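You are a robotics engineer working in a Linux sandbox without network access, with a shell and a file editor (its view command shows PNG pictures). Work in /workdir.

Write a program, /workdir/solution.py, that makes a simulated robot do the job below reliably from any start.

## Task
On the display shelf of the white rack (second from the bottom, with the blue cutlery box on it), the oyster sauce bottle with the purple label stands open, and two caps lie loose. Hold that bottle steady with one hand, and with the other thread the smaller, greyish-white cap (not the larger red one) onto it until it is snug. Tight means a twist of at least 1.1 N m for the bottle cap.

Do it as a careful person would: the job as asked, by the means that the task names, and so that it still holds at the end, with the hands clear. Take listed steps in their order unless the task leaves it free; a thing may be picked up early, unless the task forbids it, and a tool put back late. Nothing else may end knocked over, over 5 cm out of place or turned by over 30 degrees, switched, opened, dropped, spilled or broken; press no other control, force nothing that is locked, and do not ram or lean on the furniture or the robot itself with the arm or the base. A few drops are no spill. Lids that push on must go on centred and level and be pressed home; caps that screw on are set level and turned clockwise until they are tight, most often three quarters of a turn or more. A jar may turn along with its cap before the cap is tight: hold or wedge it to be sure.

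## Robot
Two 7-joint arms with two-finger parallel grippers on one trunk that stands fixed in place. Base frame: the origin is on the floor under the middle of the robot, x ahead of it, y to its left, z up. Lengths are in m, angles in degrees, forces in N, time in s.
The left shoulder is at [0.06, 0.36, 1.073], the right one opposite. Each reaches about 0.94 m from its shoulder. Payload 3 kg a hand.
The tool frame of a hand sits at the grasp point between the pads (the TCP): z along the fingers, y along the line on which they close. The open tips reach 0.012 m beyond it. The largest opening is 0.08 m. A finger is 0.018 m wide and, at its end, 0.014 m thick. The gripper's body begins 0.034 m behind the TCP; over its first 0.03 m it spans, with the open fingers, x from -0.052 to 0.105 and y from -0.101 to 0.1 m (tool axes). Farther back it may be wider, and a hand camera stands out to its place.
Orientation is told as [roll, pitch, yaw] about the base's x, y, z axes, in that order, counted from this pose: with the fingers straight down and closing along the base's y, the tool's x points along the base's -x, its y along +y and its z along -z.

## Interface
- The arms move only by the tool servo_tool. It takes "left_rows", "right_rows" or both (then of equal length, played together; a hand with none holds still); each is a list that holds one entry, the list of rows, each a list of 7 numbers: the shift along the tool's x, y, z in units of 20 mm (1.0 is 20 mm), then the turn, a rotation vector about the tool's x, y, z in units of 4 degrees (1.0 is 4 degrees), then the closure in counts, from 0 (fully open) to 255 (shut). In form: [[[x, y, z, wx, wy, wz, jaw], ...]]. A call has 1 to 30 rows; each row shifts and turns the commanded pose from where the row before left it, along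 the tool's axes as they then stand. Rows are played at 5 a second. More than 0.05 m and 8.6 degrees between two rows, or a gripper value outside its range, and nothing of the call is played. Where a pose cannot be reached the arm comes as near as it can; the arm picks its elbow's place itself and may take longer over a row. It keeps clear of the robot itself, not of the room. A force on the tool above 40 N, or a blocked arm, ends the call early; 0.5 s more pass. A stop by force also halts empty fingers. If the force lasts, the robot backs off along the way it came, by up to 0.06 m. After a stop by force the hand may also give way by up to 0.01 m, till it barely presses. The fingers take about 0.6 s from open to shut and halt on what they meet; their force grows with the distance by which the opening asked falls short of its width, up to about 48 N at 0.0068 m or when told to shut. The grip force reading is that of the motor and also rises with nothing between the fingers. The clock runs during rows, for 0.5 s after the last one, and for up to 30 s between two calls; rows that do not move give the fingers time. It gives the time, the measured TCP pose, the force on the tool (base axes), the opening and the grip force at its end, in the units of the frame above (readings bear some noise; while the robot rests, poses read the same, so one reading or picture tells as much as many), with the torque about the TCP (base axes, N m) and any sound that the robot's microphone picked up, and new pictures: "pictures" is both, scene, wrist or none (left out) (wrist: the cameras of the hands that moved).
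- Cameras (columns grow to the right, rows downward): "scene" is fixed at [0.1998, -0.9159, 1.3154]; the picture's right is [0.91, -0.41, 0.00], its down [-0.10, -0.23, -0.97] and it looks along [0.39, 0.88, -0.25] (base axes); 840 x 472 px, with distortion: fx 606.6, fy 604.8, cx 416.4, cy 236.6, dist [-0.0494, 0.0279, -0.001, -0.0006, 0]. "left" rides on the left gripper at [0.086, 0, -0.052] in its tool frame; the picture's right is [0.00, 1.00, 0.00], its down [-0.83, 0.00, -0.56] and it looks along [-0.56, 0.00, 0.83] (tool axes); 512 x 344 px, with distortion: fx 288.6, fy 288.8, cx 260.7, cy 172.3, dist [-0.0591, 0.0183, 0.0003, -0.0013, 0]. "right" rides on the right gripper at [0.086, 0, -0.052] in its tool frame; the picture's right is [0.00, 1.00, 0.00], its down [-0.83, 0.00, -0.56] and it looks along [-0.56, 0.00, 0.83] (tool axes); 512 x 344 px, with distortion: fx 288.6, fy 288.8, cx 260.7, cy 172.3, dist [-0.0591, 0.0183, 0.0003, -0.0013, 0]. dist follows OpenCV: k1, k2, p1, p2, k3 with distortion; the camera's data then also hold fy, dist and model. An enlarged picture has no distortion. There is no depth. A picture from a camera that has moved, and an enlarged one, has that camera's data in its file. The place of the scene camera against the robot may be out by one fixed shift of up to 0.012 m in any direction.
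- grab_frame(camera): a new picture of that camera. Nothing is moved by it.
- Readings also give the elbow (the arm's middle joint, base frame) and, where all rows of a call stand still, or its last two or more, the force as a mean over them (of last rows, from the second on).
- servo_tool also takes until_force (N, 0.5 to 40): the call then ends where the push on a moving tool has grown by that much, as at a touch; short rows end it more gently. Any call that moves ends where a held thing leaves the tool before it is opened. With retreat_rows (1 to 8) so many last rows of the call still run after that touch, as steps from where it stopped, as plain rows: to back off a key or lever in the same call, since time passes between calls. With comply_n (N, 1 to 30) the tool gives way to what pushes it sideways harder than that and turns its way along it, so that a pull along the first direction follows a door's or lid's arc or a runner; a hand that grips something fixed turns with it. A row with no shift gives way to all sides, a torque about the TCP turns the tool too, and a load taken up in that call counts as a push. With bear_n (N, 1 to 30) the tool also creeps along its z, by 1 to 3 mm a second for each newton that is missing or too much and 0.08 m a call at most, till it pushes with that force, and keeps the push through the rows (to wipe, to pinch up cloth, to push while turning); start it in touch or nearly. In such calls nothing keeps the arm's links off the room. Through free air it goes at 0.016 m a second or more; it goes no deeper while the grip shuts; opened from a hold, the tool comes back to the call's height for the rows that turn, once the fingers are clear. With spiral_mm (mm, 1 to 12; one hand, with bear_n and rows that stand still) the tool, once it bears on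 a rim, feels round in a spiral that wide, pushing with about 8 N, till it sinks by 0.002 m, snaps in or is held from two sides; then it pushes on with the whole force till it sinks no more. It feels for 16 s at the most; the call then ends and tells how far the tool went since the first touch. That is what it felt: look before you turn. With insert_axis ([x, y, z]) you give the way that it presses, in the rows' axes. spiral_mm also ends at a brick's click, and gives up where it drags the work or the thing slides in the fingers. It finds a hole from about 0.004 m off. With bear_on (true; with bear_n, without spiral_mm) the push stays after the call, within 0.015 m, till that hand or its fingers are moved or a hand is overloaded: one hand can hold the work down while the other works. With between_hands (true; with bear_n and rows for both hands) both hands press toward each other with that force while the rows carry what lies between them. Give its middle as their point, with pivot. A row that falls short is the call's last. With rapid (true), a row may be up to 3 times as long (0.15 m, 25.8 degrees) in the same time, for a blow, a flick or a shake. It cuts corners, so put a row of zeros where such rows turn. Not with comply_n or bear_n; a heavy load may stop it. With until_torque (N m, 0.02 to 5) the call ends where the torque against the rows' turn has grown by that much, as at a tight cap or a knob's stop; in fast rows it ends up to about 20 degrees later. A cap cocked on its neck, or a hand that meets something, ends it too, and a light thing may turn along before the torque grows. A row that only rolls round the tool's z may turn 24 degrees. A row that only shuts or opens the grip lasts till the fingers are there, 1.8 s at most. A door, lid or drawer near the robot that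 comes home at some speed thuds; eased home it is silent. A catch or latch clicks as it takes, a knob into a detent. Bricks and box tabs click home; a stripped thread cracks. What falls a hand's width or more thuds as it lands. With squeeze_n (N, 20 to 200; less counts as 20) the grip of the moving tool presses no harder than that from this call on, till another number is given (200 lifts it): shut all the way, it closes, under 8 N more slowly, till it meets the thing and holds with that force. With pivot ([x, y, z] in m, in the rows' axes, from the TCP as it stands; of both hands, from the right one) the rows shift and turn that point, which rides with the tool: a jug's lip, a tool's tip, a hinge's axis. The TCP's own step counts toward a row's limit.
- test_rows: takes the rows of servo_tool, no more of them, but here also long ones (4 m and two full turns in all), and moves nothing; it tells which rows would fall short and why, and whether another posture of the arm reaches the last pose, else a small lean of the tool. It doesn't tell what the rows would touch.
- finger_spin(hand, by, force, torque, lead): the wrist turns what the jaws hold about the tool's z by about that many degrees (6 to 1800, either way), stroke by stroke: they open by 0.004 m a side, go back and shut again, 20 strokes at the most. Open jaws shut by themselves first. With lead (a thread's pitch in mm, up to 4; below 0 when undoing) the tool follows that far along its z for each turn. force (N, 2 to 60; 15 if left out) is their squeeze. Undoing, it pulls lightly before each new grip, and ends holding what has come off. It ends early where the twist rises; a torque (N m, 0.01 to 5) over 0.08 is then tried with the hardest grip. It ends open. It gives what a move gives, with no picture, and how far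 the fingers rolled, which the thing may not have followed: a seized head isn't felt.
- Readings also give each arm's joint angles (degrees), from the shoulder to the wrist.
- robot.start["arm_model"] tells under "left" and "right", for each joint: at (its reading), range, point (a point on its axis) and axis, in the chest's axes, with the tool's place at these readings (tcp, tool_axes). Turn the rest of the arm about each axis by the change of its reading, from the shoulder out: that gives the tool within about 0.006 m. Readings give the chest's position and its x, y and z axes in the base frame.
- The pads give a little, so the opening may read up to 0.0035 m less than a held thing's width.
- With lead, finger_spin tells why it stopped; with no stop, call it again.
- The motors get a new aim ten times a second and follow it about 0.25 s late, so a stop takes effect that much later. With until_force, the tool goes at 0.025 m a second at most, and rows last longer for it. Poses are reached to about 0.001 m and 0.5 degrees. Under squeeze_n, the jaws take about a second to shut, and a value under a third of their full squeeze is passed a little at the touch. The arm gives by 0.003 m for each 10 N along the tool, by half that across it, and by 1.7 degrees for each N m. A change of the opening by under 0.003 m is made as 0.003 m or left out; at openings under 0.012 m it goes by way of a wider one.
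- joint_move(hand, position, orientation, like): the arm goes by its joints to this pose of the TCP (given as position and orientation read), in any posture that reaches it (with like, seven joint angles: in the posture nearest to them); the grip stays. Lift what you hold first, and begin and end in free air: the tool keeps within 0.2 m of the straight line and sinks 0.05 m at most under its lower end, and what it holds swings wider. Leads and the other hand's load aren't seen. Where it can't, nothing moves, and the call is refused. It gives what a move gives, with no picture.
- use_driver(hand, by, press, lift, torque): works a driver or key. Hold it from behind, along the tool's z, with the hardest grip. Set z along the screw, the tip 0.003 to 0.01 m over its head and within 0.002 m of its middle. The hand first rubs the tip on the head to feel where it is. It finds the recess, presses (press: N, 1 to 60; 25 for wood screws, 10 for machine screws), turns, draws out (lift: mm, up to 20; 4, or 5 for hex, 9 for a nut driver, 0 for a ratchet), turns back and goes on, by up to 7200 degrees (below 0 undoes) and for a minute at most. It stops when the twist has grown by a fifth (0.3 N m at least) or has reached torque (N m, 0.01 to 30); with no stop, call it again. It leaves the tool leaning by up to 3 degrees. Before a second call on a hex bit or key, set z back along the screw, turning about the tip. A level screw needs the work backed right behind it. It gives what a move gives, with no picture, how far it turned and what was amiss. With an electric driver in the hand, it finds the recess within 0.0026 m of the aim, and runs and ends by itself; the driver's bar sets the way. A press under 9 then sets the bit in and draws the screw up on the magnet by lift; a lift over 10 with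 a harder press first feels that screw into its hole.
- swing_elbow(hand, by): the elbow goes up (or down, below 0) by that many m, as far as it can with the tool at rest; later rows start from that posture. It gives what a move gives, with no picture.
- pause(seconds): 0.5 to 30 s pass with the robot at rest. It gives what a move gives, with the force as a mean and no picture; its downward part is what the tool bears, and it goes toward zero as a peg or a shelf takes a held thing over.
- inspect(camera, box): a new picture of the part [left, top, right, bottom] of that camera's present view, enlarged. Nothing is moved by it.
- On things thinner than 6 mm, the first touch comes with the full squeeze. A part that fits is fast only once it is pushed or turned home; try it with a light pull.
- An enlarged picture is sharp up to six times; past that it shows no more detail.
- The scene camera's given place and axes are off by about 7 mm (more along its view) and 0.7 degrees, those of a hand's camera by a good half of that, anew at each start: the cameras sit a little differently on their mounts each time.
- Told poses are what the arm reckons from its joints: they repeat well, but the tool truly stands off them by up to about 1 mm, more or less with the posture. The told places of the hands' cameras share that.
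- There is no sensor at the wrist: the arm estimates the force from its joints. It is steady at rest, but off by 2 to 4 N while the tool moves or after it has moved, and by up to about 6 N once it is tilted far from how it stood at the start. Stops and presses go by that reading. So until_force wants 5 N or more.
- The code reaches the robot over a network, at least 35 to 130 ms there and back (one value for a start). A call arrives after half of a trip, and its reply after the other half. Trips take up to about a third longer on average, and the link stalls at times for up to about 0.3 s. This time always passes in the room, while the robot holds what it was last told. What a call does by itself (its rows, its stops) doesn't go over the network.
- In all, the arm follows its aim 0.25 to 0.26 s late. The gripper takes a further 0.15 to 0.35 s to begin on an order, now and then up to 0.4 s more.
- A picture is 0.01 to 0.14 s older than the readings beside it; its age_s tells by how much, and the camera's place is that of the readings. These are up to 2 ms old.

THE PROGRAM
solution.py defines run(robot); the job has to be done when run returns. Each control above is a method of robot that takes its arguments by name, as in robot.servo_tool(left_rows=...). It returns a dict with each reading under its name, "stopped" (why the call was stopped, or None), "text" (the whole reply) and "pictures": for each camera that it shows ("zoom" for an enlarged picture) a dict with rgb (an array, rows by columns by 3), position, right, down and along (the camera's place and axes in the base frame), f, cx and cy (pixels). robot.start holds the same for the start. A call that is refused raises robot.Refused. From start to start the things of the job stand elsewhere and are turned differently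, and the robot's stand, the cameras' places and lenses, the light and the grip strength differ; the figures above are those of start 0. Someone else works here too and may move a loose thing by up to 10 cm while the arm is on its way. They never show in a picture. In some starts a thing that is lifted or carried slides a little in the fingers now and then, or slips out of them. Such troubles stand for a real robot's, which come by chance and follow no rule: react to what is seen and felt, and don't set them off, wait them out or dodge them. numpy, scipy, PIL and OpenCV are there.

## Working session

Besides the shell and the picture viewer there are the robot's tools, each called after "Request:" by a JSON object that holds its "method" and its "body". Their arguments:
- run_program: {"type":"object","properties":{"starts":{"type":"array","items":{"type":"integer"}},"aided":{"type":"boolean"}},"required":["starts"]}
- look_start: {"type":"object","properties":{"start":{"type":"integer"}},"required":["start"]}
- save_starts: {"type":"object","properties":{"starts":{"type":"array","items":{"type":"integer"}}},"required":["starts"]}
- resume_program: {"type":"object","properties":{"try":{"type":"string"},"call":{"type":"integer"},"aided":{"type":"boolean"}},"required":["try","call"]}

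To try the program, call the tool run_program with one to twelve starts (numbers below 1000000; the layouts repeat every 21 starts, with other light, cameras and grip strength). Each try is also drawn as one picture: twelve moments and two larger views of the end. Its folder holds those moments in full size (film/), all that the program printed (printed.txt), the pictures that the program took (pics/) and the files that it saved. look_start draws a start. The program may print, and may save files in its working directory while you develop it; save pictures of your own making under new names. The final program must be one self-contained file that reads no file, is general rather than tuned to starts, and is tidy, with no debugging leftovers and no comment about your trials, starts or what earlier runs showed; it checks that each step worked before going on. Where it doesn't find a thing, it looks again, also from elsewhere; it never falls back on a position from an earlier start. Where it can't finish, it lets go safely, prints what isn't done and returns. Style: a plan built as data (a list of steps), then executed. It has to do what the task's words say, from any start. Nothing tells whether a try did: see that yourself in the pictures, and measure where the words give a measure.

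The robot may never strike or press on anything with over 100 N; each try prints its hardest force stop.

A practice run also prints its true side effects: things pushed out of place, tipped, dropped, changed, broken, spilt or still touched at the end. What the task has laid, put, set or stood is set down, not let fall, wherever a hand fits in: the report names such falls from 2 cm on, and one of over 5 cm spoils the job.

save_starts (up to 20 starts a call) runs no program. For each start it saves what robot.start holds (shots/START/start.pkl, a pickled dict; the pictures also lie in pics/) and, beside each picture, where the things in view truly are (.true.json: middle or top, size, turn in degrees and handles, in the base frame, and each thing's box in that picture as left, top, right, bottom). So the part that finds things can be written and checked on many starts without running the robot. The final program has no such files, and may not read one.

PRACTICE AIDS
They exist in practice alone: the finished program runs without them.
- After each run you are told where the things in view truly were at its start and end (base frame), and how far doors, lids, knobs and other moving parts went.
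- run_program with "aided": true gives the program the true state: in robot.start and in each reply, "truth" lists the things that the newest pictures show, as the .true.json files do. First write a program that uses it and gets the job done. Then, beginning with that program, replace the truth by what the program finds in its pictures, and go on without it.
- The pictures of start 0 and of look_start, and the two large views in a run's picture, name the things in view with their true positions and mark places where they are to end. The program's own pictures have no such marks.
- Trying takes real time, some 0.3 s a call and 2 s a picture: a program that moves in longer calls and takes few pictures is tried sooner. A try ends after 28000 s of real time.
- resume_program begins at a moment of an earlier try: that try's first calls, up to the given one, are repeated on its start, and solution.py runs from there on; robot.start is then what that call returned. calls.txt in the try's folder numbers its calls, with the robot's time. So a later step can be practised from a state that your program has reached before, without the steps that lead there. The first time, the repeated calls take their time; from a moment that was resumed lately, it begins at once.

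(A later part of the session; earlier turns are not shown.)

```bash
cd /workdir; cat src/b_plan.py
```

```text
# ---------------------------------------------------------------- the room
BOTTLE_BALLS = np.array([(.027, .03), (.06, .029), (.09, .028), (.12, .024), (.145, .021), (.168, .02)])
AMPLE = 0.04             # clearance that counts as ample
LEAST = 0.2              # lowest score of a way that may be taken


def corner_distance(a, b):
    """Signed distance from the region where both a and b are below zero."""
    return np.hypot(np.maximum(a, 0), np.maximum(b, 0)) + np.minimum(np.maximum(a, b), 0)


def bottle_balls(foot):
    return np.asarray(foot)[..., None, :] + BOTTLE_BALLS[:, :1] * UP, BOTTLE_BALLS[:, 1]


def joined(*groups):
    return np.concatenate([g[0] for g in groups]), np.concatenate([g[1] for g in groups])


def apart(centres, radii, group):
    """Clearance between balls (any leading axes) and one group of balls."""
    others, sizes = group
    square = (centres ** 2).sum(-1)[..., None] + (others ** 2).sum(-1) - 2 * centres @ others.T
    return ((np.sqrt(np.maximum(square, 0)) - sizes).min(-1) - radii).min(-1)


class Rack:
    """The rack's frame: u runs into the shelf, v to the left from the inside of the left post."""

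    CELL = 0.01
    GRID_LOW = np.array([-0.1, -BAY_WIDTH, SHELF_Z])
    GRID_SHAPE = (60, 112, 39)

    def __init__(self, yaw, front, left):
        self.yaw = yaw
        self.axes = turn(2, yaw)
        self.origin = self.axes @ [front, left, 0]
        self.clutter = np.ones(self.GRID_SHAPE)     # distance from the other things on the shelf
        self.passage = np.ones(self.GRID_SHAPE[:2])   # room round a bottle that is carried low

    def local(self, points):
        return (points - self.origin) @ self.axes

    def world(self, points):
        return np.asarray(points, float) @ self.axes.T + self.origin

    def cells(self):
        return self.GRID_LOW + (np.stack(np.indices(self.GRID_SHAPE), -1) + 0.5) * self.CELL

    def fill(self, taken, cap):
        spots = self.cells()[:, :, 0]
        from_cap = np.linalg.norm((spots - self.local(cap))[..., :2], axis=-1) - CAP_RADIUS
        taken = taken & (from_cap > 0.014)[..., None]
        self.clutter = (ndimage.distance_transform_edt(~taken) - 0.5) * self.CELL
        self.passage = np.minimum.reduce([self.clutter.min(-1), from_cap, -spots[..., 1]]) - BOTTLE_RADIUS

    def sample(self, field, points):
        index = (self.local(points) - self.GRID_LOW) / self.CELL - 0.5
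        return ndimage.map_coordinates(field, np.moveaxis(index, -1, 0)[:field.ndim], order=1, mode="nearest")

    def from_clutter(self, points):
        return self.sample(self.clutter, points)

    def way_out(self):
        """For each place on the shelf, how far the bottle has to go to leave it."""
        cost = self.CELL * np.where(self.passage > 0.018, 1, np.where(self.passage > 0.008, 2, 12))
        goal = self.cells()[:, :, 0, 0] < OVER_EDGE - 0.03
        left = np.where(goal, 0, 9.0)
        for _ in range(sum(left.shape)):
            straight = ndimage.minimum_filter(left, footprint=[[0, 1, 0], [1, 0, 1], [0, 1, 0]]) + cost
            left = np.minimum.reduce([left, straight, ndimage.minimum_filter(left, 3) + 1.41 * cost])
        return left

    def from_frame(self, points):
        """Distance from the rack, taken as a wall with one open bay, and from the robot's stand."""
        u, v, z = np.moveaxis(self.local(points), -1, 0)
        inside = np.minimum.reduce([z - SHELF_Z, CEILING_Z - z, -v, v + BAY_WIDTH])
        x, y = points[..., 0], points[..., 1]
        return np.minimum.reduce([corner_distance(-u, inside), BAY_DEPTH - u,
                                  corner_distance(x - 0.21, z - 0.74), corner_distance(x + 0.04, np.abs(y) - 0.13)])

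    def clearance(self, centres, radii):
        return (np.minimum(self.from_frame(centres), self.from_clutter(centres)) - radii).min(-1)


# ---------------------------------------------------------------- choosing the ways
STAND_OFF = 0.10         # a hand starts its straight run at the bottle from this far
OVER_EDGE = -0.04
LIFT = 0.015             # the bottle is carried just over the shelf
HOVER = 0.062            # height of the TCP over the mouth while the hand looks at it
CAP_GRIP_Z = SHELF_Z + 0.0145
SPARE = np.array([15, 45, 15, 15, 15, 25, 15])   # how far a winding route keeps from each joint's stops


def neck_pose(foot, yaw, dip):
    axes = aimed(yaw, dip)
    return foot + NECK_GRIP * UP - PAD_AHEAD * axes[..., 2], axes


def cap_pose(cap, axes):
    return cap * [1, 1, 0] + CAP_GRIP_Z * UP - PAD_AHEAD * axes[..., 2] * [1, 1, 0], axes


def backed(pose, by):
    """The pose drawn back level, against the way that its fingers point."""
    place, axes = pose
    return place - by * unit(axes[..., 2] * [1, 1, 0]), axes


def raised(pose, by):
    return pose[0] + np.asarray(by)[..., None] * UP, pose[1]


def best_few(scores, count, kinds=None):
    """The numbers of the best usable entries, at most two of each kind."""
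    chosen, used = [], {}
    for i in np.argsort(-scores):
        if scores[i] < LEAST or len(chosen) == count:
            break
        kind = i if kinds is None else kinds[i]
        if used.get(kind, 0) < 2:
            used[kind] = used.get(kind, 0) + 1
            chosen.append(i)
    return np.array(chosen, int)


def grid(*values):
    return [g.ravel() for g in np.meshgrid(*values, indexing="ij")]


class Planner:
    """Finds postures and ways that keep clear of the rack, the things on it and the other arm."""

    def __init__(self, arms, rack):
        self.arms, self.rack = arms, rack
        self.rng = np.random.default_rng(0)

    def body(self, hand, q):
        return self.arms[hand].balls(q), BALL_RADIUS

    def score(self, hand, q, avoid=None):
        """Scores of postures: 1 and more is ample room all round, 0 is touching or at a stop."""
        arm = self.arms[hand]
        centres = arm.balls(q)
        room = self.rack.clearance(centres[..., 4:, :], BALL_RADIUS[4:] - BALL_SLACK[4:])
        if avoid is not None:
            room = np.minimum(room, apart(centres, BALL_RADIUS, avoid))
        trunk = arm.shoulder + np.array([0, -0.12, -0.24])[:, None] * UP, np.array([0.11, 0.07, 0.09])
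        room = np.minimum(room, apart(centres[..., 15:, :], BALL_RADIUS[15:], trunk))
        return np.minimum(room / AMPLE, arm.ease(q))

    def run(self, hand, q, poses, avoid=None):
        """Follows poses from postures q; gives the postures on the way and the way's score."""
        trail, miss = self.arms[hand].follow(q, sweep(poses))
        scores = np.minimum(self.score(hand, trail, avoid), 1.5)
        haste = np.abs(np.diff(trail, axis=-2)).max((-1, -2))
        worst = np.minimum(scores.min(-1), (24 - haste) / 12)
        return trail, np.where(miss < 0.002, np.minimum(worst, 1) + 0.1 * scores.mean(-1), -1.0)

    def options(self, hand, pose, count, avoid=None, spacing=10.0):
        """The best postures for a row of poses, and the number of the pose of each."""
        q, which = self.arms[hand].postures(*pose, spacing)
        front = np.abs(q[:, 0]) < 115
        q, which = q[front], which[front]
        if len(q):
            keep = best_few(np.minimum(self.score(hand, q, avoid), 1.2) - 0.0005 * np.abs(q[:, 2]), count, which)
            q, which = q[keep], which[keep]
        return q, which

    def station(self, hand, q, spot, dip, avoid):
        """A short route from posture q to a good one for looking into the bay from about this spot, or None."""
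        back, aside, lean = grid([0, 0.04, 0.08], [0, -0.04, 0.04, -0.08, 0.08, -0.14, 0.14], [0, -6, 6])
        places = spot + np.column_stack([-back, aside, 0 * back]) @ self.rack.axes.T
        axes = aimed(self.rack.yaw - 25 * (places @ self.rack.axes[:, 1]), dip + lean) @ turn(2, 180)
        options, which = self.arms[hand].postures(places, axes)
        if not len(options):
            return None
        scores = self.score(hand, options, avoid)
        cost = (2 * back + 2 * np.abs(aside) + 0.01 * np.abs(lean))[which] + 0.0015 * np.abs(options - q).sum(-1)
        merit = np.where(scores > 0.6, 3 + np.minimum(scores, 1) - cost - 0.002 * np.abs(options[:, 2]), 0)
        routes = (self.route(hand, q, options[i], avoid, winding=False) for i in best_few(merit, 8, which))
        return next((route for route in routes if route), None)

    def extend(self, hand, ways, feet, yaws, count, to_go=0.0):
        """Adds one leg to each way of carrying the bottle and keeps the best."""
        starts = np.array([w.poses[-1][0] for w in ways]), np.array([w.poses[-1][1] for w in ways])
        ends = neck_pose(feet, yaws, np.array([w.dip for w in ways]))
        trail, scores = self.run(hand, [w.trail[-1] for w in ways], [starts, ends])
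        passed = np.array([w.foot for w in ways])[:, None]
        passed = passed + (feet[:, None] - passed) * np.linspace(0, 1, 16)[1:, None]
        gone = np.linalg.norm((passed - ways[0].home)[..., :2], axis=-1)
        cramped = max(0, 0.02 - self.rack.sample(self.rack.passage, ways[0].home[None])[0])
        room = self.rack.sample(self.rack.passage, passed) + cramped * np.maximum(0, 1 - gone / 0.08)
        room = np.where(self.rack.local(passed)[..., 0] < OVER_EDGE, 1, room)
        scores = np.minimum.reduce([scores, room.min(-1) / 0.025, [w.score for w in ways]])
        rank = 2 + np.minimum(scores, 0.9) + 0.15 * np.minimum(self.score(hand, trail[:, -1]), 1.5) - 1.5 * to_go
        keep = best_few(np.where(scores > LEAST, rank, 0), count, [w.kind for w in ways])
        return [SimpleNamespace(**{**vars(ways[i]), "score": scores[i], "foot": feet[i], "yaw": yaws[i],
                                   "poses": ways[i].poses + [(ends[0][i], ends[1][i])],
                                   "trail": np.concatenate([ways[i].trail, trail[i, 1:]])}) for i in keep]

    def exits(self, hand, foot):
        """Ways to take the standing bottle by its neck and bring it upright over the shelf's edge."""
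        arm, rack, rng = self.arms[hand], self.rack, self.rng
        yaw, dip = grid(bearing(foot - arm.shoulder) + np.arange(-36, 61, 6) * arm.mirror, [0, 10, 20, 30, 40])
        pose = neck_pose(foot, yaw, dip)
        q, which = self.options(hand, pose, 260, spacing=6.0)
        ways = [SimpleNamespace(score=1.2, home=foot, foot=foot, yaw=yaw[n], dip=dip[n], kind=i,
                                poses=[(pose[0][n], pose[1][n])], trail=q[i][None]) for i, n in enumerate(which)]
        for back in (0, 0.045):
            if ways:
                yaws = np.array([w.yaw for w in ways])
                ways = self.extend(hand, ways, foot + LIFT * UP - back * heading_of(yaws), yaws, 200)
        to_go = rack.way_out()
        out = []
        for _ in range(7):
            out += [w for w in ways if rack.local(w.foot)[0] < OVER_EDGE]
            ways = [w for w in ways if rack.local(w.foot)[0] >= OVER_EDGE]
            if not ways:
                break
            ways = ways * (600 // len(ways))
            now = np.array([w.foot for w in ways])
            tries = now[:, None] + heading_of(rng.uniform(0, 360, (len(now), 6))) * rng.uniform(0.05, 0.17, (len(now), 6, 1))
            left = rack.sample(to_go, tries)
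            feet = tries[np.arange(len(now)), left.argmin(-1)]
            swing = np.linalg.norm(feet - now, axis=-1) * rng.uniform(-40, 300, len(now))
            ways = self.extend(hand, ways, feet, np.array([w.yaw for w in ways]) + arm.mirror * swing, 80,
                               left.min(-1))
        return sorted(out, key=lambda w: -min(w.score, 0.9) + 0.03 * len(w.poses))[:80]

    def carries(self, hand, exits, bench):
        """These ways, carried on till the bottle's foot is at the point bench; best first."""
        arm = self.arms[hand]
        n, swing = grid(np.arange(len(exits)), [10, 30, 50, 70])
        yaws = bearing(bench - arm.shoulder) + arm.mirror * swing
        ways = self.extend(hand, [exits[i] for i in n], np.tile(bench, (len(n), 1)), yaws, 24)
        if not ways:
            return []
        end = np.array([w.poses[-1][0] for w in ways]), np.array([w.poses[-1][1] for w in ways])
        trail, scores = self.run(hand, [w.trail[-1] for w in ways], [end, backed(end, STAND_OFF)])
        for way, away, score in zip(ways, trail, scores):
            way.away, way.score = away, min(way.score, score)
        ways = sorted(ways, key=lambda w: -w.score)[:10]
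        for way in ways:
            way.entry = self.retreat(hand, way)
            way.score = min(way.score, way.entry.score)
        return ways

    def retreat(self, hand, carry):
        """The best way for the open hand from the standing bottle's neck to outside the rack."""
        grip = carry.poses[0]
        clear = backed(grip, STAND_OFF)
        first, near = self.run(hand, carry.trail[0], [grip, clear])
        depth = (self.rack.local(clear[0])[0] + 0.08) / np.cos(np.radians(bearing(grip[1][:, 2]) - self.rack.yaw))
        later = [pose for pose in carry.poses[3:] if (pose[0] - clear[0]) @ grip[1][:, 2] < 0.03]
        ways = []
        for poses in [[backed(clear, np.clip(depth, 0.04, 0.6))]] + [later[k:] for k in range(len(later))]:
            trail, score = self.run(hand, first[-1], [clear] + poses, bottle_balls(carry.home))
            ways.append(SimpleNamespace(score=min(score, near, 0.9), poses=poses, trail=trail))
        return max(ways, key=lambda way: way.score - 0.03 * len(way.poses))

    def holds(self, hand, bench):
        """Ways for a level hand to take the bottle's body at the bench, best first."""
        arm = self.arms[hand]
        yaw, roll = grid(bearing(bench - arm.shoulder) + arm.mirror * np.arange(10, 91, 10), [180])
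        axes = aimed(yaw, 0 * yaw) @ turn(2, roll)
        place = bench + BODY_GRIP * UP - PAD_AHEAD * axes[..., 2]
        q, which = self.options(hand, (place, axes), 18)
        if not len(q):
            return []
        pose = place[which], axes[which]
        trail, scores = self.run(hand, q, [pose, backed(pose, STAND_OFF)])
        return [SimpleNamespace(score=scores[i], pose=(pose[0][i], pose[1][i]), q=q[i], away=trail[i], yaw=yaw[which[i]])
                for i in best_few(scores, 6, which)]

    def screwing(self, hand, bench, avoid):
        """The best posture for an upright hand over the mouth, with room to turn all round."""
        yaw = np.arange(0, 360, 30.0)
        place = np.tile(bench + (BOTTLE_HEIGHT + HOVER) * UP, (len(yaw), 1))
        axes = aimed(yaw, 90 + 0 * yaw)
        q, which = self.options(hand, (place, axes), 24, avoid)
        if not len(q):
            return None
        trail, scores = self.run(hand, q, [(place[which], axes[which]), (place[which] - HOVER * UP, axes[which])], avoid)
        spun = np.repeat(trail[:, -1:], 12, 1)
        spun[..., 6] = np.linspace(-180, 90, 12)
        scores = np.minimum(scores, self.score(hand, spun, avoid).min(-1))
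        scores = np.minimum(scores, 1) - 0.002 * np.abs(q[:, 2]) - 0.001 * np.abs(q[:, 6] + 45)
        i = scores.argmax()
        return SimpleNamespace(score=scores[i], q=q[i], pose=(place[which[i]], axes[which[i]])) if scores[i] > LEAST else None

    def cap_ways(self, hand, cap, dips, avoid=None, quarters=(0,)):
        """Ways from the cap to outside the rack, best first; the hand may turn by quarters over the cap."""
        arm = self.arms[hand]
        toward = bearing(cap - arm.shoulder)
        yaw, dip = grid(toward + (np.arange(0, 360, 20) if min(dips) == 90 else np.arange(-40, 41, 10)), dips)
        place, axes = cap_pose(cap, aimed(yaw, dip))
        q, which = self.options(hand, (place, axes), 40, avoid)
        if not len(q):
            return []
        n, out_yaw, quarter = grid(np.arange(len(q)), np.array([0, 0.5, 1]) * wrap(toward - self.rack.yaw), quarters)
        grip = place[which[n]], axes[which[n]]
        over = raised(grip, 0.035)
        way = heading_of(out_yaw + self.rack.yaw)
        outside = over[0] - way * ((self.rack.local(cap)[0] + 0.13) / (way @ self.rack.axes[:, 0]))[:, None], over[1]
        poses = [grip, over, outside, raised(outside, 0.08)]
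        trail, scores = self.run(hand, q[n], poses, avoid)
        if any(quarters):
            scores = np.minimum(scores, self.run(hand, q[n], [grip, (grip[0], grip[1] @ turn(2, quarter))], avoid)[1])
        scores = scores - 0.004 * (90 - dip[which[n]])
        return [SimpleNamespace(score=scores[i], poses=[(p[i], r[i]) for p, r in poses], q=trail[i, -1], quarter=quarter[i])
                for i in best_few(scores, 4, n)]

    def any_cap_ways(self, hand, cap, avoid=None):
        """Ways that centre the cap between the fingers; failing those, ways that can bring it nearer."""
        centring = self.cap_ways(hand, cap, [90], avoid, (-90, 90))
        if centring and centring[0].score > 0.4:
            return centring
        plain = self.cap_ways(hand, cap, [90], avoid) + self.cap_ways(hand, cap, [80, 70, 62], avoid)
        return sorted(plain, key=lambda way: -way.score)

    def cap_move(self, hand, q, grip, avoid):
        """The best place near the shelf's edge to which the held cap can go, to be centred there."""
        here = self.rack.local(grip[0])
        best, best_score = None, LEAST
        for u, v in zip(*grid([0.035, 0.07], here[1] + np.arange(-0.12, 0.13, 0.04))):
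            spot = self.rack.world([u, v, SHELF_Z])
            there = cap_pose(spot, grip[1])
            room = self.rack.from_clutter(np.linspace(grip[0], there[0], 12)).min() - CAP_RADIUS
            score = min(room / 0.03, self.run(hand, q, [grip, raised(grip, 0.02), raised(there, 0.02), there], avoid)[1])
            if score > best_score:
                score = min(score, max([way.score for way in self.cap_ways(hand, spot, [90], avoid, (-90, 90))], default=0))
            if score > best_score:
                best, best_score = spot, score
        return best

    def benches(self, holder):
        """Places in the air before the rack where the bottle's foot might be held."""
        x, y, z = grid(np.arange(0.30, 0.61, 0.05), np.arange(-0.3, 0.31, 0.1), [0.84, 0.92])
        points = np.stack([x, y, z], -1)
        u = self.rack.local(points)[:, 0]
        reach = [np.linalg.norm((points - self.arms[h].shoulder)[:, :2], axis=-1) for h in (holder, OTHER[holder])]
        cost = np.abs(u + 0.2) + np.abs(reach[0] - 0.55) + np.abs(reach[1] - 0.6) + 0.3 * (z - SHELF_Z)
        return [points[i] for i in np.argsort(cost) if u[i] < -0.125]

    def teamwork(self, foot, cap, best=None):
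        """Chooses the worker, the bench and the ways there, unless the best choice so far is as good."""
        workers = []
        for hand in self.arms:
            caps = self.any_cap_ways(hand, cap)
            exits = self.exits(hand, foot) if caps else []
            if exits:
                ease = min(max(w.score for w in exits), caps[0].score, 1.0)
                workers.append((ease + 0.2 * (caps[0].quarter != 0), hand, exits, ease))
        for _, hand, exits, ease in sorted(workers, key=lambda w: -w[0]):
            for bench in self.benches(OTHER[hand])[:14]:
                if best and best.score > min(0.75, 0.85 * ease):
                    break
                team = self.team_at(hand, exits, cap, bench, best.score if best else LEAST)
                best = team or best
        return best

    def team_at(self, worker, exits, cap, bench, to_beat):
        holder = OTHER[worker]
        holds = [h for h in self.holds(holder, bench) if h.score > to_beat]
        carries = [c for c in self.carries(worker, exits, bench) if c.score > to_beat] if holds else []
        pairs = []
        for hold in holds:
            waiting, holding = self.body(holder, hold.away[-1]), self.body(holder, hold.q)
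            for carry in carries:
                room = min(apart(*self.body(worker, np.concatenate([carry.trail, carry.entry.trail])), waiting).min(),
                           apart(*self.body(worker, carry.away), holding).min())
                pairs.append((min(hold.score, carry.score, room / AMPLE), hold, carry))
        tried, best = [], None
        for score, hold, carry in sorted(pairs, key=lambda p: -p[0]):
            if score <= to_beat or len(tried) == 2 or any(hold is h for h in tried):
                continue
            tried.append(hold)
            holding = self.body(holder, hold.q)
            screw = self.screwing(worker, bench, holding)
            caps = self.any_cap_ways(worker, cap, joined(holding, bottle_balls(bench))) if screw else []
            if caps and min(screw.score + 0.1, caps[0].score) > to_beat:
                to_beat = min(score, screw.score + 0.1, caps[0].score)
                best = SimpleNamespace(score=to_beat, worker=worker, holder=holder, bench=bench,
                                       hold=hold, carry=carry, screw=screw, cap=caps[0])
        return best

    def route(self, hand, start, goal, avoid, winding=True):
        """Postures from start to goal with straight, clear legs in joint space between them, or None."""
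        arm = self.arms[hand]
        ends = np.array([start, goal])
        at_ends = self.score(hand, ends, avoid) - 0.1

        def clear(a, b):
            q = np.linspace(a, b, int(np.abs(b - a).max() / 4) + 2)
            need = np.minimum((at_ends + np.abs(q[:, None] - ends).max(-1) / 80).min(-1), 0.75)
            return (self.score(hand, q, avoid) >= need).all()

        if at_ends[1] < 0:
            return None
        if clear(start, goal):
            return [start, goal]
        vias = start + (goal - start) * self.rng.random((900, 7)) + self.rng.normal(0, np.linspace(5, 40, 900), (7, 900)).T
        vias = vias[self.score(hand, vias, avoid) > 0.9]
        lengths = np.linalg.norm(arm.balls(vias)[:, None] - arm.balls(ends), axis=-1).mean(-1).sum(-1)
        for via in vias[np.argsort(lengths + 0.01 * np.maximum(np.abs(vias[:, 1]) - 45, 0))[:250]]:
            if clear(start, via) and clear(via, goal):
                return [start, via, goal]
        path = self.winding_route(arm, start, goal, clear) if winding else None
        return path and self.drawn_taut(path, clear)

    def winding_route(self, arm, start, goal, clear):
        """Grows trees of clear legs from both ends till they meet."""
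        trees = [[[start]], [[goal]]]
        for attempt in range(4000):
            mine, theirs = trees[attempt % 2], trees[1 - attempt % 2]
            spare = np.maximum(SPARE - attempt / 40, 15)
            aim = start + (goal - start) * self.rng.random(7) + self.rng.normal(0, 15 + attempt / 30, 7)
            aim = np.clip(aim, arm.low + spare, arm.high - spare)
            near = min(mine, key=lambda branch: np.abs(branch[-1] - aim).sum())
            new = near[-1] + (aim - near[-1]) * 40 / max(40, np.abs(aim - near[-1]).max())
            if clear(near[-1], new):
                mine.append(near + [new])
                meet = min(theirs, key=lambda branch: np.abs(branch[-1] - new).sum())
                if clear(new, meet[-1]):
                    return (mine[-1] + meet[::-1])[::-1 if attempt % 2 else 1]
        return None

    def drawn_taut(self, path, clear):
        """The path with its corners cut and its needless postures left out."""
        for _ in range(300):
            cut = np.sort(self.rng.uniform(0, len(path) - 1, 2))
            first, last = cut.astype(int)
            ends = [path[k] + share * (path[k + 1] - path[k]) for k, share in zip((first, last), cut % 1)]
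            if first < last and clear(*ends):
                path = path[:first + 1] + ends + path[last + 1:]
        short = path[:1]
        while len(path) > 1:
            path = path[next(k for k in range(len(path) - 1, 0, -1) if k == 1 or clear(path[0], path[k])):]
            short.append(path[0])
        return short
```

```bash
cd /workdir; cat src/c_see.py src/d_move.py
```

```text
# ---------------------------------------------------------------- seeing
PAD_CORNER = np.array([0.0115, 0.048, -0.007])   # where an open finger's dark pad meets its white body
PAD_LENGTH = 0.014
TAG_HEIGHTS = (0.77, 1.217)    # heights at which the beams carry green price tags
POST_WIDTH = 0.04
CONE_HEIGHTS, CONE_RADII = (0.089, 0.155), (0.026, 0.016)   # the bottle's purple collar
MOUTH_RADIUS = 0.0157
CAP_TOP = 0.184                # height of the capped bottle
TALLEST = 0.27                 # nothing on the shelf is taken to be taller
CAP_TINT = 0.056               # how much more lilac the cap is than the shelf


def blurred(image, sigma):
    return cv2.GaussianBlur(image, (0, 0), sigma)


def mean_seen(values, axis=-1, least=0.5):
    """The mean of the values that are not NaN; NaN where fewer than that share is left."""
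    seen = np.isfinite(values)
    count = seen.sum(axis)
    total = np.where(seen, values, 0).sum(axis)
    return np.where(count >= max(1, least * values.shape[axis]), total / np.maximum(count, 1), np.nan)


def climb(score, guess, reach, rounds, count=9):
    """Searches ever finer grids round guess for the best score; gives that place and its score."""
    best, reach = np.array(guess, float), np.array(reach, float)
    for _ in range(rounds):
        tries = best + np.stack(grid(*[np.linspace(-r, r, count) for r in reach]), -1)
        scores = np.nan_to_num(score(tries), nan=-1e9)
        best, reach, count = tries[scores.argmax()], reach * 2.6 / (count - 1), 7
    return best, scores.max()


class View:
    """One picture, its camera and the colour measures taken from it."""

    def __init__(self, picture, shift=(0, 0, 0), fingers=True):
        self.axes = np.stack([picture[k] for k in ("right", "down", "along")], -1)
        self.place = np.array(picture["position"]) + self.axes @ shift
        self.focus = np.array([picture["f"], picture.get("fy", picture["f"])])
        self.centre = np.array([picture["cx"], picture["cy"]])
        self.dist = np.array(picture.get("dist", np.zeros(5)), float)
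        self.fingers = fingers
        self.rgb = picture["rgb"].astype(np.float32)
        red, green, blue = np.moveaxis(blurred(self.rgb, 0.8), -1, 0)
        light = (red + green + blue) / 3 + 12
        self.light = np.log(light)
        self.redder, self.bluer = (red - green) / light, (blue - green) / light
        self.lilac = 0.9 * self.bluer + 0.35 * self.redder
        self.purple = np.clip(np.minimum(self.redder, self.bluer) - 0.03, 0, 0.17) / 0.17
        self.glassy = 1.4 - 1.4 * blue / (ndimage.maximum_filter(blue, 21) + 6)   # brown glass passes no blue
        self.tagged = (green > 0.9 * red) & (green - np.minimum(red, blue) > 0.33 * light) & (green > 1.1 * blue) & (green > 45)

    def pixels(self, points):
        x, y, z = np.moveaxis((points - self.place) @ self.axes, -1, 0)
        z = np.where(z > np.maximum(0.02, 0.6 * np.hypot(x, y)), z, np.nan)
        x, y = x / z, y / z
        k1, k2, p1, p2, _ = self.dist
        r2 = x * x + y * y
        bulge = 1 + k1 * r2 + k2 * r2 * r2
        return self.centre + self.focus * np.stack([x * bulge + 2 * p1 * x * y + p2 * (r2 + 2 * x * x),
                                                    y * bulge + 2 * p2 * x * y + p1 * (r2 + 2 * y * y)], -1)

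    def rays(self, pixels):
        flat = (np.asarray(pixels, float) - self.centre) / self.focus
        flat = cv2.undistortPoints(flat.reshape(-1, 1, 2), np.eye(3), self.dist)[:, 0]
        return np.column_stack([flat, np.ones(len(flat))]) @ self.axes.T

    def at(self, image, pixels):
        column, row = np.moveaxis(np.nan_to_num(pixels, nan=-9), -1, 0)
        return ndimage.map_coordinates(image, [row, column], order=1, cval=np.nan)

    def sample(self, image, points):
        """The image's values at these points of the room; NaN outside it and behind the open fingers."""
        pixels = self.pixels(points)
        values = self.at(image, pixels)
        if self.fingers:
            across, down = np.moveaxis((pixels - self.centre) / self.focus, -1, 0)
            values[(down > 0.24) & (np.abs(across) > 0.3) & (np.abs(across) < 0.45 + 1.1 * down)] = np.nan
        return values


def mount_shift(picture, pose):
    """How far a hand's camera sits off its told place, in its own axes, judged by the open fingers."""
    view = View(picture)
    edges = ([(t * UP, Y) for t in np.linspace(0.002, PAD_LENGTH - 0.002, 12)]
             + [(-t * X, Y) for t in np.linspace(0.002, 0.012, 10)]
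             + [(PAD_LENGTH * UP + t * Y, -np.sign(t) * UP) for t in (-0.003, -0.002, -0.001, 0.001, 0.0015, 0.002)])
    points, lighter = np.array([np.array([PAD_CORNER + p, way]) * [1, side, 1]
                                for p, way in edges for side in (1, -1)]).swapaxes(0, 1) @ pose[1].T

    def contrast(tries, width):
        moved = pose[0] + points - (tries @ view.axes.T)[:, None]
        light, dark = [view.at(view.light, view.pixels(moved + w * lighter)) for w in (width, -width)]
        return np.nan_to_num(np.minimum(light - dark, 1.0), nan=0.4).mean(-1)

    shift, _ = climb(lambda tries: contrast(tries, 0.0015), [0, 0, 0], [0.01, 0.01, 0.017], 2, 21)
    shift, score = climb(lambda tries: contrast(tries, 0.0004), shift, [0.0015, 0.004, 0.004], 4, 13)
    return shift if score > 0.3 else np.zeros(3)


def find_yaw(views):
    """The way that the rack's depth runs, from the long level edges of its shelves."""
    x, y = np.meshgrid(np.arange(0.1, 1.3, 0.003), np.arange(-1.0, 1.0, 0.003), indexing="ij")
    yaws = np.arange(-75, 75, 0.25)
    lined = np.zeros(len(yaws))
    for view in views:
        slope = np.stack(np.gradient(view.sample(view.light, np.stack([x, y, SHELF_Z + 0 * x], -1))), -1)
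        steep = np.nan_to_num(np.linalg.norm(slope, axis=-1)) > 0.03
        places, ways = np.column_stack([x[steep], y[steep]]), unit(slope[steep])
        for i, normal in enumerate(heading_of(yaws)[:, :2]):
            lined[i] += (np.bincount((places @ normal / 0.003 + 600).astype(int), (ways @ normal) ** 5) ** 2).sum()
    return yaws[ndimage.gaussian_filter1d(lined, 1.5).argmax()]


def find_front(views, yaw):
    """The distance of the rack's front, from the green and yellow price tags on its beams."""
    fronts = np.arange(0.25, 1.2, 0.002)[:, None]
    votes = np.zeros(len(fronts))
    for view in views:
        patches, _ = ndimage.label(ndimage.maximum_filter(view.tagged, 7))
        cut = np.concatenate([patches[0], patches[-1], patches[:, 0], patches[:, -1]])
        pixels = np.argwhere(view.tagged & ~np.isin(patches, cut))[:, ::-1]
        if len(pixels) > 20:
            rays = view.rays(pixels[::len(pixels) // 400 + 1])
            gap, ahead = fronts - heading_of(yaw) @ view.place, rays @ heading_of(yaw)
            length = np.hypot(ahead, rays[:, 2])
            for z in TAG_HEIGHTS:
                miss = (gap * rays[:, 2] - (z - view.place[2]) * ahead) / length
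                near = np.exp(-(miss / (0.008 + 0.016 * ahead / length)) ** 2)
                votes += np.where((gap > 0.05) & (ahead > 0), near, 0).mean(-1)
    return fronts[votes.argmax(), 0] if votes.max() > 0.6 else None


def find_left_post(views, yaw, front):
    """How far to the left the bay ends, from the slots in the two front posts."""
    z, v = np.meshgrid(np.arange(0.6, 1.3, 0.0025), np.arange(-1.4, 1.4, 0.0025), indexing="ij")
    spots = np.stack([front + 0 * v, v, z], -1) @ turn(2, yaw).T
    slotted = 0
    for view in views:
        face = view.sample(view.light, spots)
        plain = np.nan_to_num(face).astype(np.float32)
        slots = np.minimum(*[cv2.morphologyEx(plain, cv2.MORPH_BLACKHAT, np.ones(size)) for size in ((17, 1), (1, 5))])
        slots = np.where(np.isfinite(face), np.minimum(slots, 0.15), np.nan)
        slots = mean_seen(slots.reshape(-1, 20, slots.shape[1]), 1, 0.9)
        seen = np.isfinite(slots)
        slots = np.where(seen, ndimage.uniform_filter1d(np.nan_to_num(slots), 12), 9)
        lower = np.take_along_axis(np.sort(slots, 0), seen.sum(0)[None] // 3, 0)[0]
        slotted = slotted + np.where(seen.sum(0) >= 4, lower, 0)
    both = slotted + np.interp(v[0] - BAY_WIDTH - POST_WIDTH, v[0], slotted)
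    middle = v[0] - (BAY_WIDTH + POST_WIDTH) / 2
    both = np.where(np.abs(middle) < 0.6, both, 0)
    return v[0, both.argmax()] - POST_WIDTH / 2 if both.max() > 0.025 else None


def flanks(heights, radii):
    """Points on a round thing's sides with their outward normals, in the axes sideways, toward the eye, up."""
    return [(side * r * X + z * UP, side * X) for z, r in zip(heights, radii) for side in (1, -1)]


def near_arc(height, radius, outward):
    return [(radius * way + height * UP, 1.3 * outward) for way in heading_of(np.linspace(45, 135, 9))]


def far_arc(height, radius):
    return [(radius * way + height * UP, way + 0.5 * abs(way[1]) * UP) for way in heading_of(np.linspace(180, 360, 16))]


COLLAR_SIDES = np.array(flanks(*[np.interp(np.linspace(0.06, 0.94, 9), (0, 1), ends) for ends in (CONE_HEIGHTS, CONE_RADII)]))
COLLAR_HEMS = np.array(near_arc(CONE_HEIGHTS[0], CONE_RADII[0], -UP) + near_arc(CONE_HEIGHTS[1], CONE_RADII[1], UP))
RIM = np.array(far_arc(BOTTLE_HEIGHT, MOUTH_RADIUS) + flanks([0.176, 0.179], [MOUTH_RADIUS] * 2))
CAP_EDGE = np.array(far_arc(CAP_TOP, CAP_RADIUS - 0.001) + flanks([0.174, 0.18], [CAP_RADIUS] * 2)
                    + near_arc(CAP_TOP - CAP_HEIGHT, CAP_RADIUS, -UP))


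def outlines(view, mouths, ups, capped):
    """For bottles with these mouths and axes: each image that shows an edge, its points, normals and weight."""
    sideways = unit(np.cross(view.place - mouths, ups))
    axes = np.stack([sideways, np.cross(ups, sideways), ups + 0 * sideways], -2)
    feet = (mouths - BOTTLE_HEIGHT * ups)[..., None, :]
    parts = [(view.purple, COLLAR_SIDES, 0.3), (view.purple, COLLAR_HEMS, 1),
             (-view.glassy, CAP_EDGE, 1) if capped else (view.glassy, RIM, 1)]
    return [(image, feet + edge[:, 0] @ axes, edge[:, 1] @ axes, weight) for image, edge, weight in parts]


def bottle_match(views, mouths, ups, capped):
    """How well bottles with these mouths and axes fit the pictures; 1 is a clear outline all round."""
    matches = []
    for view in views:
        reach = 0.002 + 0.008 * np.linalg.norm(view.place - mouths, axis=-1)[:, None, None]
        steps = [view.sample(image, points - reach * normals) - view.sample(image, points + reach * normals)
                 for image, points, normals, _ in outlines(view, mouths, ups, capped)]
        matches.append(mean_seen(np.clip(np.concatenate(steps, -1), -0.3, 1), least=0.4))
    return np.nan_to_num(mean_seen(np.array(matches), 0, 0.3))


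def fit_bottle(views, mouth, up, doubts, capped):
    """The bottle's mouth and axis from the exact edges of its outline, given them within a few mm.

    The doubts tell how far off may be: its place, its height, its tilt and the pictures' columns.
    """
    doubts = np.repeat(doubts, [2, 1, 2, 1])
    change = np.zeros(6)

    def placed(view, change):
        return outlines(view, mouth + change[:3], unit(up + [*change[3:5], 0]), capped)

    for reach in (0.006, 0.004, 0.003):
        edges = []
        for view in views:
            steps = np.linspace(-1, 1, 31) * (reach + 0.006 * np.linalg.norm(view.place - mouth))
            for image, points, normals, trust in placed(view, change):
                profile = view.sample(image, points[:, None] + steps[:, None] * normals[:, None])
                fall = np.maximum(-np.gradient(np.nan_to_num(profile), axis=-1), 0) ** 2 + 1e-12
                edge = points + (fall @ steps / fall.sum(-1))[:, None] * normals
                pixels = view.pixels(edge)
                across = unit(view.pixels(edge + 0.001 * normals) - pixels)
                weight = np.clip(profile[:, :5].mean(-1) - profile[:, -5:].mean(-1), 0, 1) * np.isfinite(profile).all(-1)
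                edges.append((pixels, across * trust * weight[:, None]))

        def misses(change):
            seen = [view.pixels(points) + [change[5], 0] for view in views for _, points, _, _ in placed(view, change)]
            off = [((now - pixels) * across).sum(-1) for now, (pixels, across) in zip(seen, edges)]
            return np.nan_to_num(np.concatenate(off + [change / doubts]))

        change = optimize.least_squares(misses, change, x_scale=doubts, loss="soft_l1", f_scale=1.5, max_nfev=12).x
    return mouth + change[:3], unit(up + [*change[3:5], 0])


def best_bottle(views, mouths, ups, capped, least):
    """Which of these mouths and axes the bottle has; None if none matches that well."""
    collar = [view.sample(view.purple, mouths - 0.042 * ups + 0.018 * unit((view.place - mouths) * [1, 1, 0]))
              for view in views]
    likely = np.nan_to_num(mean_seen(np.array(collar), 0, 0.3)) > least
    mouths, ups = mouths[likely], ups[likely]
    matches = bottle_match(views, mouths, ups, capped) if likely.any() else np.zeros(1)
    return (mouths[matches.argmax()], ups[matches.argmax()]) if matches.max() > least else None


def find_bottle(views, rack, capped=False):
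    """The foot of the bottle that stands on the shelf, or None."""
    u, v = grid(np.arange(0, BAY_DEPTH, 0.003), np.arange(-BAY_WIDTH, 0, 0.003))
    mouths = rack.world(np.column_stack([u, v, SHELF_Z + BOTTLE_HEIGHT + 0 * u]))
    rough = best_bottle(views, mouths, np.tile(UP, (len(u), 1)), capped, 0.35)
    return rough and fit_bottle(views, *rough, (0.02, 0.0002, 0.0002, 0.01), capped)[0] * [1, 1, 0] + SHELF_Z * UP


def find_held_bottle(views, grip, mouth, capped):
    """The mouth and axis of the bottle that is held at the point grip with its mouth about there, or None."""
    span = np.arange(-0.036, 0.037, 0.003)
    mouths = mouth + np.column_stack(grid(span, span, span[:-6]))
    rough = best_bottle(views, mouths, unit(mouths - grip), capped, 0.2)
    return rough and fit_bottle(views, *rough, (0.02, 0.01, 0.1, 5.0), capped)


def plain_pixels(view, rack):
    """The pixels that are neither much darker than the shelf nor strongly coloured."""
    u, v = grid(np.arange(0.01, BAY_DEPTH, 0.02), np.arange(-BAY_WIDTH, 0, 0.02))
    shelf = view.pixels(rack.world(np.column_stack([u, v, SHELF_Z + 0 * u])))
    light, redder, bluer = [blurred(image, 1.2) - np.nanmedian(view.at(image, shelf))
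                            for image in (view.light, view.redder, view.bluer)]
    return (np.abs(redder) < 0.13) & (bluer > -0.12) & (bluer < 0.26) & (light > -0.75)


def things_in(view, rack):
    """The pixels that show something other than bare shelf or wall."""
    tint = blurred(view.lilac, 1.6)
    tinted = tint - ndimage.median_filter(tint[:, ::4], (1, 25)).repeat(4, 1)[:, :tint.shape[1]] > 0.6 * CAP_TINT
    edged = np.abs(np.gradient(blurred(view.light, 1.2), axis=1)) > 0.045
    things = (tinted | edged | ~plain_pixels(view, rack)).astype(np.uint8)
    return cv2.morphologyEx(cv2.morphologyEx(things, cv2.MORPH_CLOSE, np.ones((5, 9))), cv2.MORPH_OPEN, np.ones((5, 5)))


def find_clutter(views, rack, foot):
    """The cells of the bay that other things than the bottle may fill."""
    cells = rack.cells()
    points = rack.world(cells)
    seen, filled, other = np.zeros((3,) + rack.GRID_SHAPE)
    for view in views:
        eye = rack.local(view.place)
        entry = eye + (cells - eye) * (eye[0] / (eye[0] - cells[..., :1]))
        through_bay = (entry[..., 1] < -0.01) & (entry[..., 1] > 0.01 - BAY_WIDTH) & (entry[..., 2] < CEILING_Z - 0.01)
        thing = np.where(through_bay, view.sample(things_in(view, rack).astype(np.float32), points), np.nan)
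        rays = unit(points - view.place)
        for centre, radius in zip(*bottle_balls(foot)):
            thing[(np.linalg.norm(np.cross(centre - view.place, rays), axis=-1) < radius + 0.016) & (thing > 0)] = 2
        seen, filled, other = seen + (thing >= 0), filled + (thing > 0.7), other + (np.abs(thing - 1) < 0.3)
    taken = (other > 0) & (seen - filled <= (seen >= 5)) & (cells[..., 0] > 0.01) & (cells[..., 2] < SHELF_Z + TALLEST)
    taken &= np.linalg.norm((points - foot)[..., :2], axis=-1) > 0.04
    standing = ndimage.binary_opening(taken[:, :, :4].any(-1), np.ones((2, 2)))
    for level in (2, 1, 0):
        taken[:, :, level] |= taken[:, :, level + 1]
    return np.logical_and.accumulate(taken, -1) & standing[..., None]


def find_cap(views, rack, near=None):
    """The place of the grey cap on the shelf, or None. It is a disc more lilac than the shelf all round it."""
    cell = 0.003 if near is None else 0.0015
    low, high = ([-0.02, -BAY_WIDTH], [BAY_DEPTH, 0]) if near is None else rack.local(near)[:2] + [[-0.16], [0.16]]
    local = np.stack(np.meshgrid(*map(np.arange, low, high, [cell] * 2), SHELF_Z + CAP_HEIGHT / 2, indexing="ij"), -1)[:, :, 0]
    spots = rack.world(local)
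    steps = np.arange(-round(0.04 / cell), round(0.04 / cell) + 1) * cell
    radius, angle = np.hypot(steps, steps[:, None]), np.arctan2(steps, steps[:, None])
    ring = (radius > CAP_RADIUS + 0.004) & (radius < CAP_RADIUS + 0.017)
    shapes = [radius < CAP_RADIUS] + [ring & (np.cos(angle - way) > 0.5) for way in np.arange(6) * np.pi / 3]
    votes = np.zeros(spots.shape[:2])
    for view in views:
        plain = ndimage.minimum_filter(plain_pixels(view, rack), 5).astype(np.float32)
        plain = np.nan_to_num(view.sample(plain, spots)) * (local[..., 0] > 0.01)
        tint = np.nan_to_num(view.sample(view.lilac, spots))
        share, total = [np.array([cv2.filter2D(image, -1, shape / shape.sum(), borderType=cv2.BORDER_CONSTANT)
                                  for shape in shapes]) for image in (plain, plain * tint)]
        tints = np.where(share > 0.5, total / np.maximum(share, 0.5), np.nan)
        rises = np.where(share[0] > 0.75, tints[0] - tints[1:], np.nan) / CAP_TINT
        match = mean_seen(np.minimum(rises, 2.4 - rises), 0) - (np.fmax.reduce(rises) - np.fmin.reduce(rises)) / 2
        votes += np.nan_to_num(np.maximum(match, -0.2))
    votes = blurred(votes, 0.002 / cell)
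    best = np.unravel_index(votes.argmax(), votes.shape)
    return spots[best] * [1, 1, 0] + SHELF_Z * UP if votes[best] > 0.3 + 0.1 * len(views) else None


# ---------------------------------------------------------------- driving the robot
ROW_SHIFT, ROW_TURN, MOST_ROWS = 0.02, 4.0, 30


class Hands:
    """The robot's controls, with the newest readings and each gripper's present order."""

    def __init__(self, robot):
        self.robot = robot
        self.now = dict(robot.start)
        self.jaw = {"left": 0, "right": 0}

    def call(self, control, **arguments):
        try:
            reply = getattr(self.robot, control)(**arguments)
        except self.robot.Refused as refusal:
            raise Trouble(f"{control} was refused: {refusal}") from refusal
        self.now.update(reply)
        return reply

    def pose(self, hand):
        return np.array(self.now[hand + "_position"]), axes_of(self.now[hand + "_orientation"])

    def posture(self, hand):
        return np.array(self.now[hand + "_joint angles"])

    def gap(self, hand):
        return self.now[hand + "_finger_gap"]

    def torque(self, hand):
        return np.array(self.now[hand + "_torque"])

    def play(self, hand, rows, **options):
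        """Plays rows without their jaw values; tells why the tool was stopped, if it was."""
        rows = [[float(value) for value in row] + [self.jaw[hand]] for row in rows]
        for first in range(0, len(rows), MOST_ROWS):
            stopped = self.call("servo_tool", **{hand + "_rows": [rows[first:first + MOST_ROWS]]}, **options)["stopped"]
            if stopped:
                return stopped
        return None

    def move(self, hand, poses, step=0.02, **options):
        """Moves the tool through poses in straight legs."""
        trail = [self.pose(hand)]
        trail += sweep(trail + list(poses), step)
        return self.play(hand, [[*r0.T @ (p1 - p0) / ROW_SHIFT, *np.degrees(rotvec(r0.T @ r1)) / ROW_TURN]
                                for (p0, r0), (p1, r1) in zip(trail, trail[1:])], **options)

    def roll(self, hand, degrees, step=20.0, rests=0, **options):
        """Turns the tool about its own axis, clockwise as it looks."""
        count = int(abs(degrees) / step) + 1
        return self.play(hand, [[0] * 5 + [degrees / count / ROW_TURN]] * count + [[0] * 6] * rests, **options)

    def open(self, hand, gap=FULL_GAP):
        self.jaw[hand] = int(round(255 * (1 - gap / FULL_GAP)))
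        self.play(hand, np.zeros((4, 6)))

    def release(self, hand, gap=FULL_GAP):
        """Opens by degrees, so that what was held does not go along with a finger."""
        held = self.gap(hand)
        for width in (held - 0.0005, held + 0.0035, held + 0.0085, gap):
            self.open(hand, np.clip(width, 0, gap))

    def shut(self, hand, squeeze=200):
        self.jaw[hand] = 255
        self.play(hand, np.zeros((6, 6)), squeeze_n=squeeze)

    def jump(self, arm, path):
        """Goes by the joints along a path of postures, in short legs; tells whether the arm kept to it."""
        for start, end in zip(path, path[1:]):
            for like in np.linspace(start, end, int(np.abs(end - start).max() / 30) + 2)[1:]:
                place, axes = arm.tool(like)
                try:
                    stopped = self.call("joint_move", hand=arm.hand, position=place.tolist(),
                                        orientation=orientation_of(axes), like=like.tolist())["stopped"]
                except Trouble:
                    return False
                if stopped:
                    raise Trouble(stopped)
                if np.linalg.norm(arm.balls(self.posture(arm.hand)) - arm.balls(like), axis=-1).max() > 0.05:
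                    return False
        return True
```

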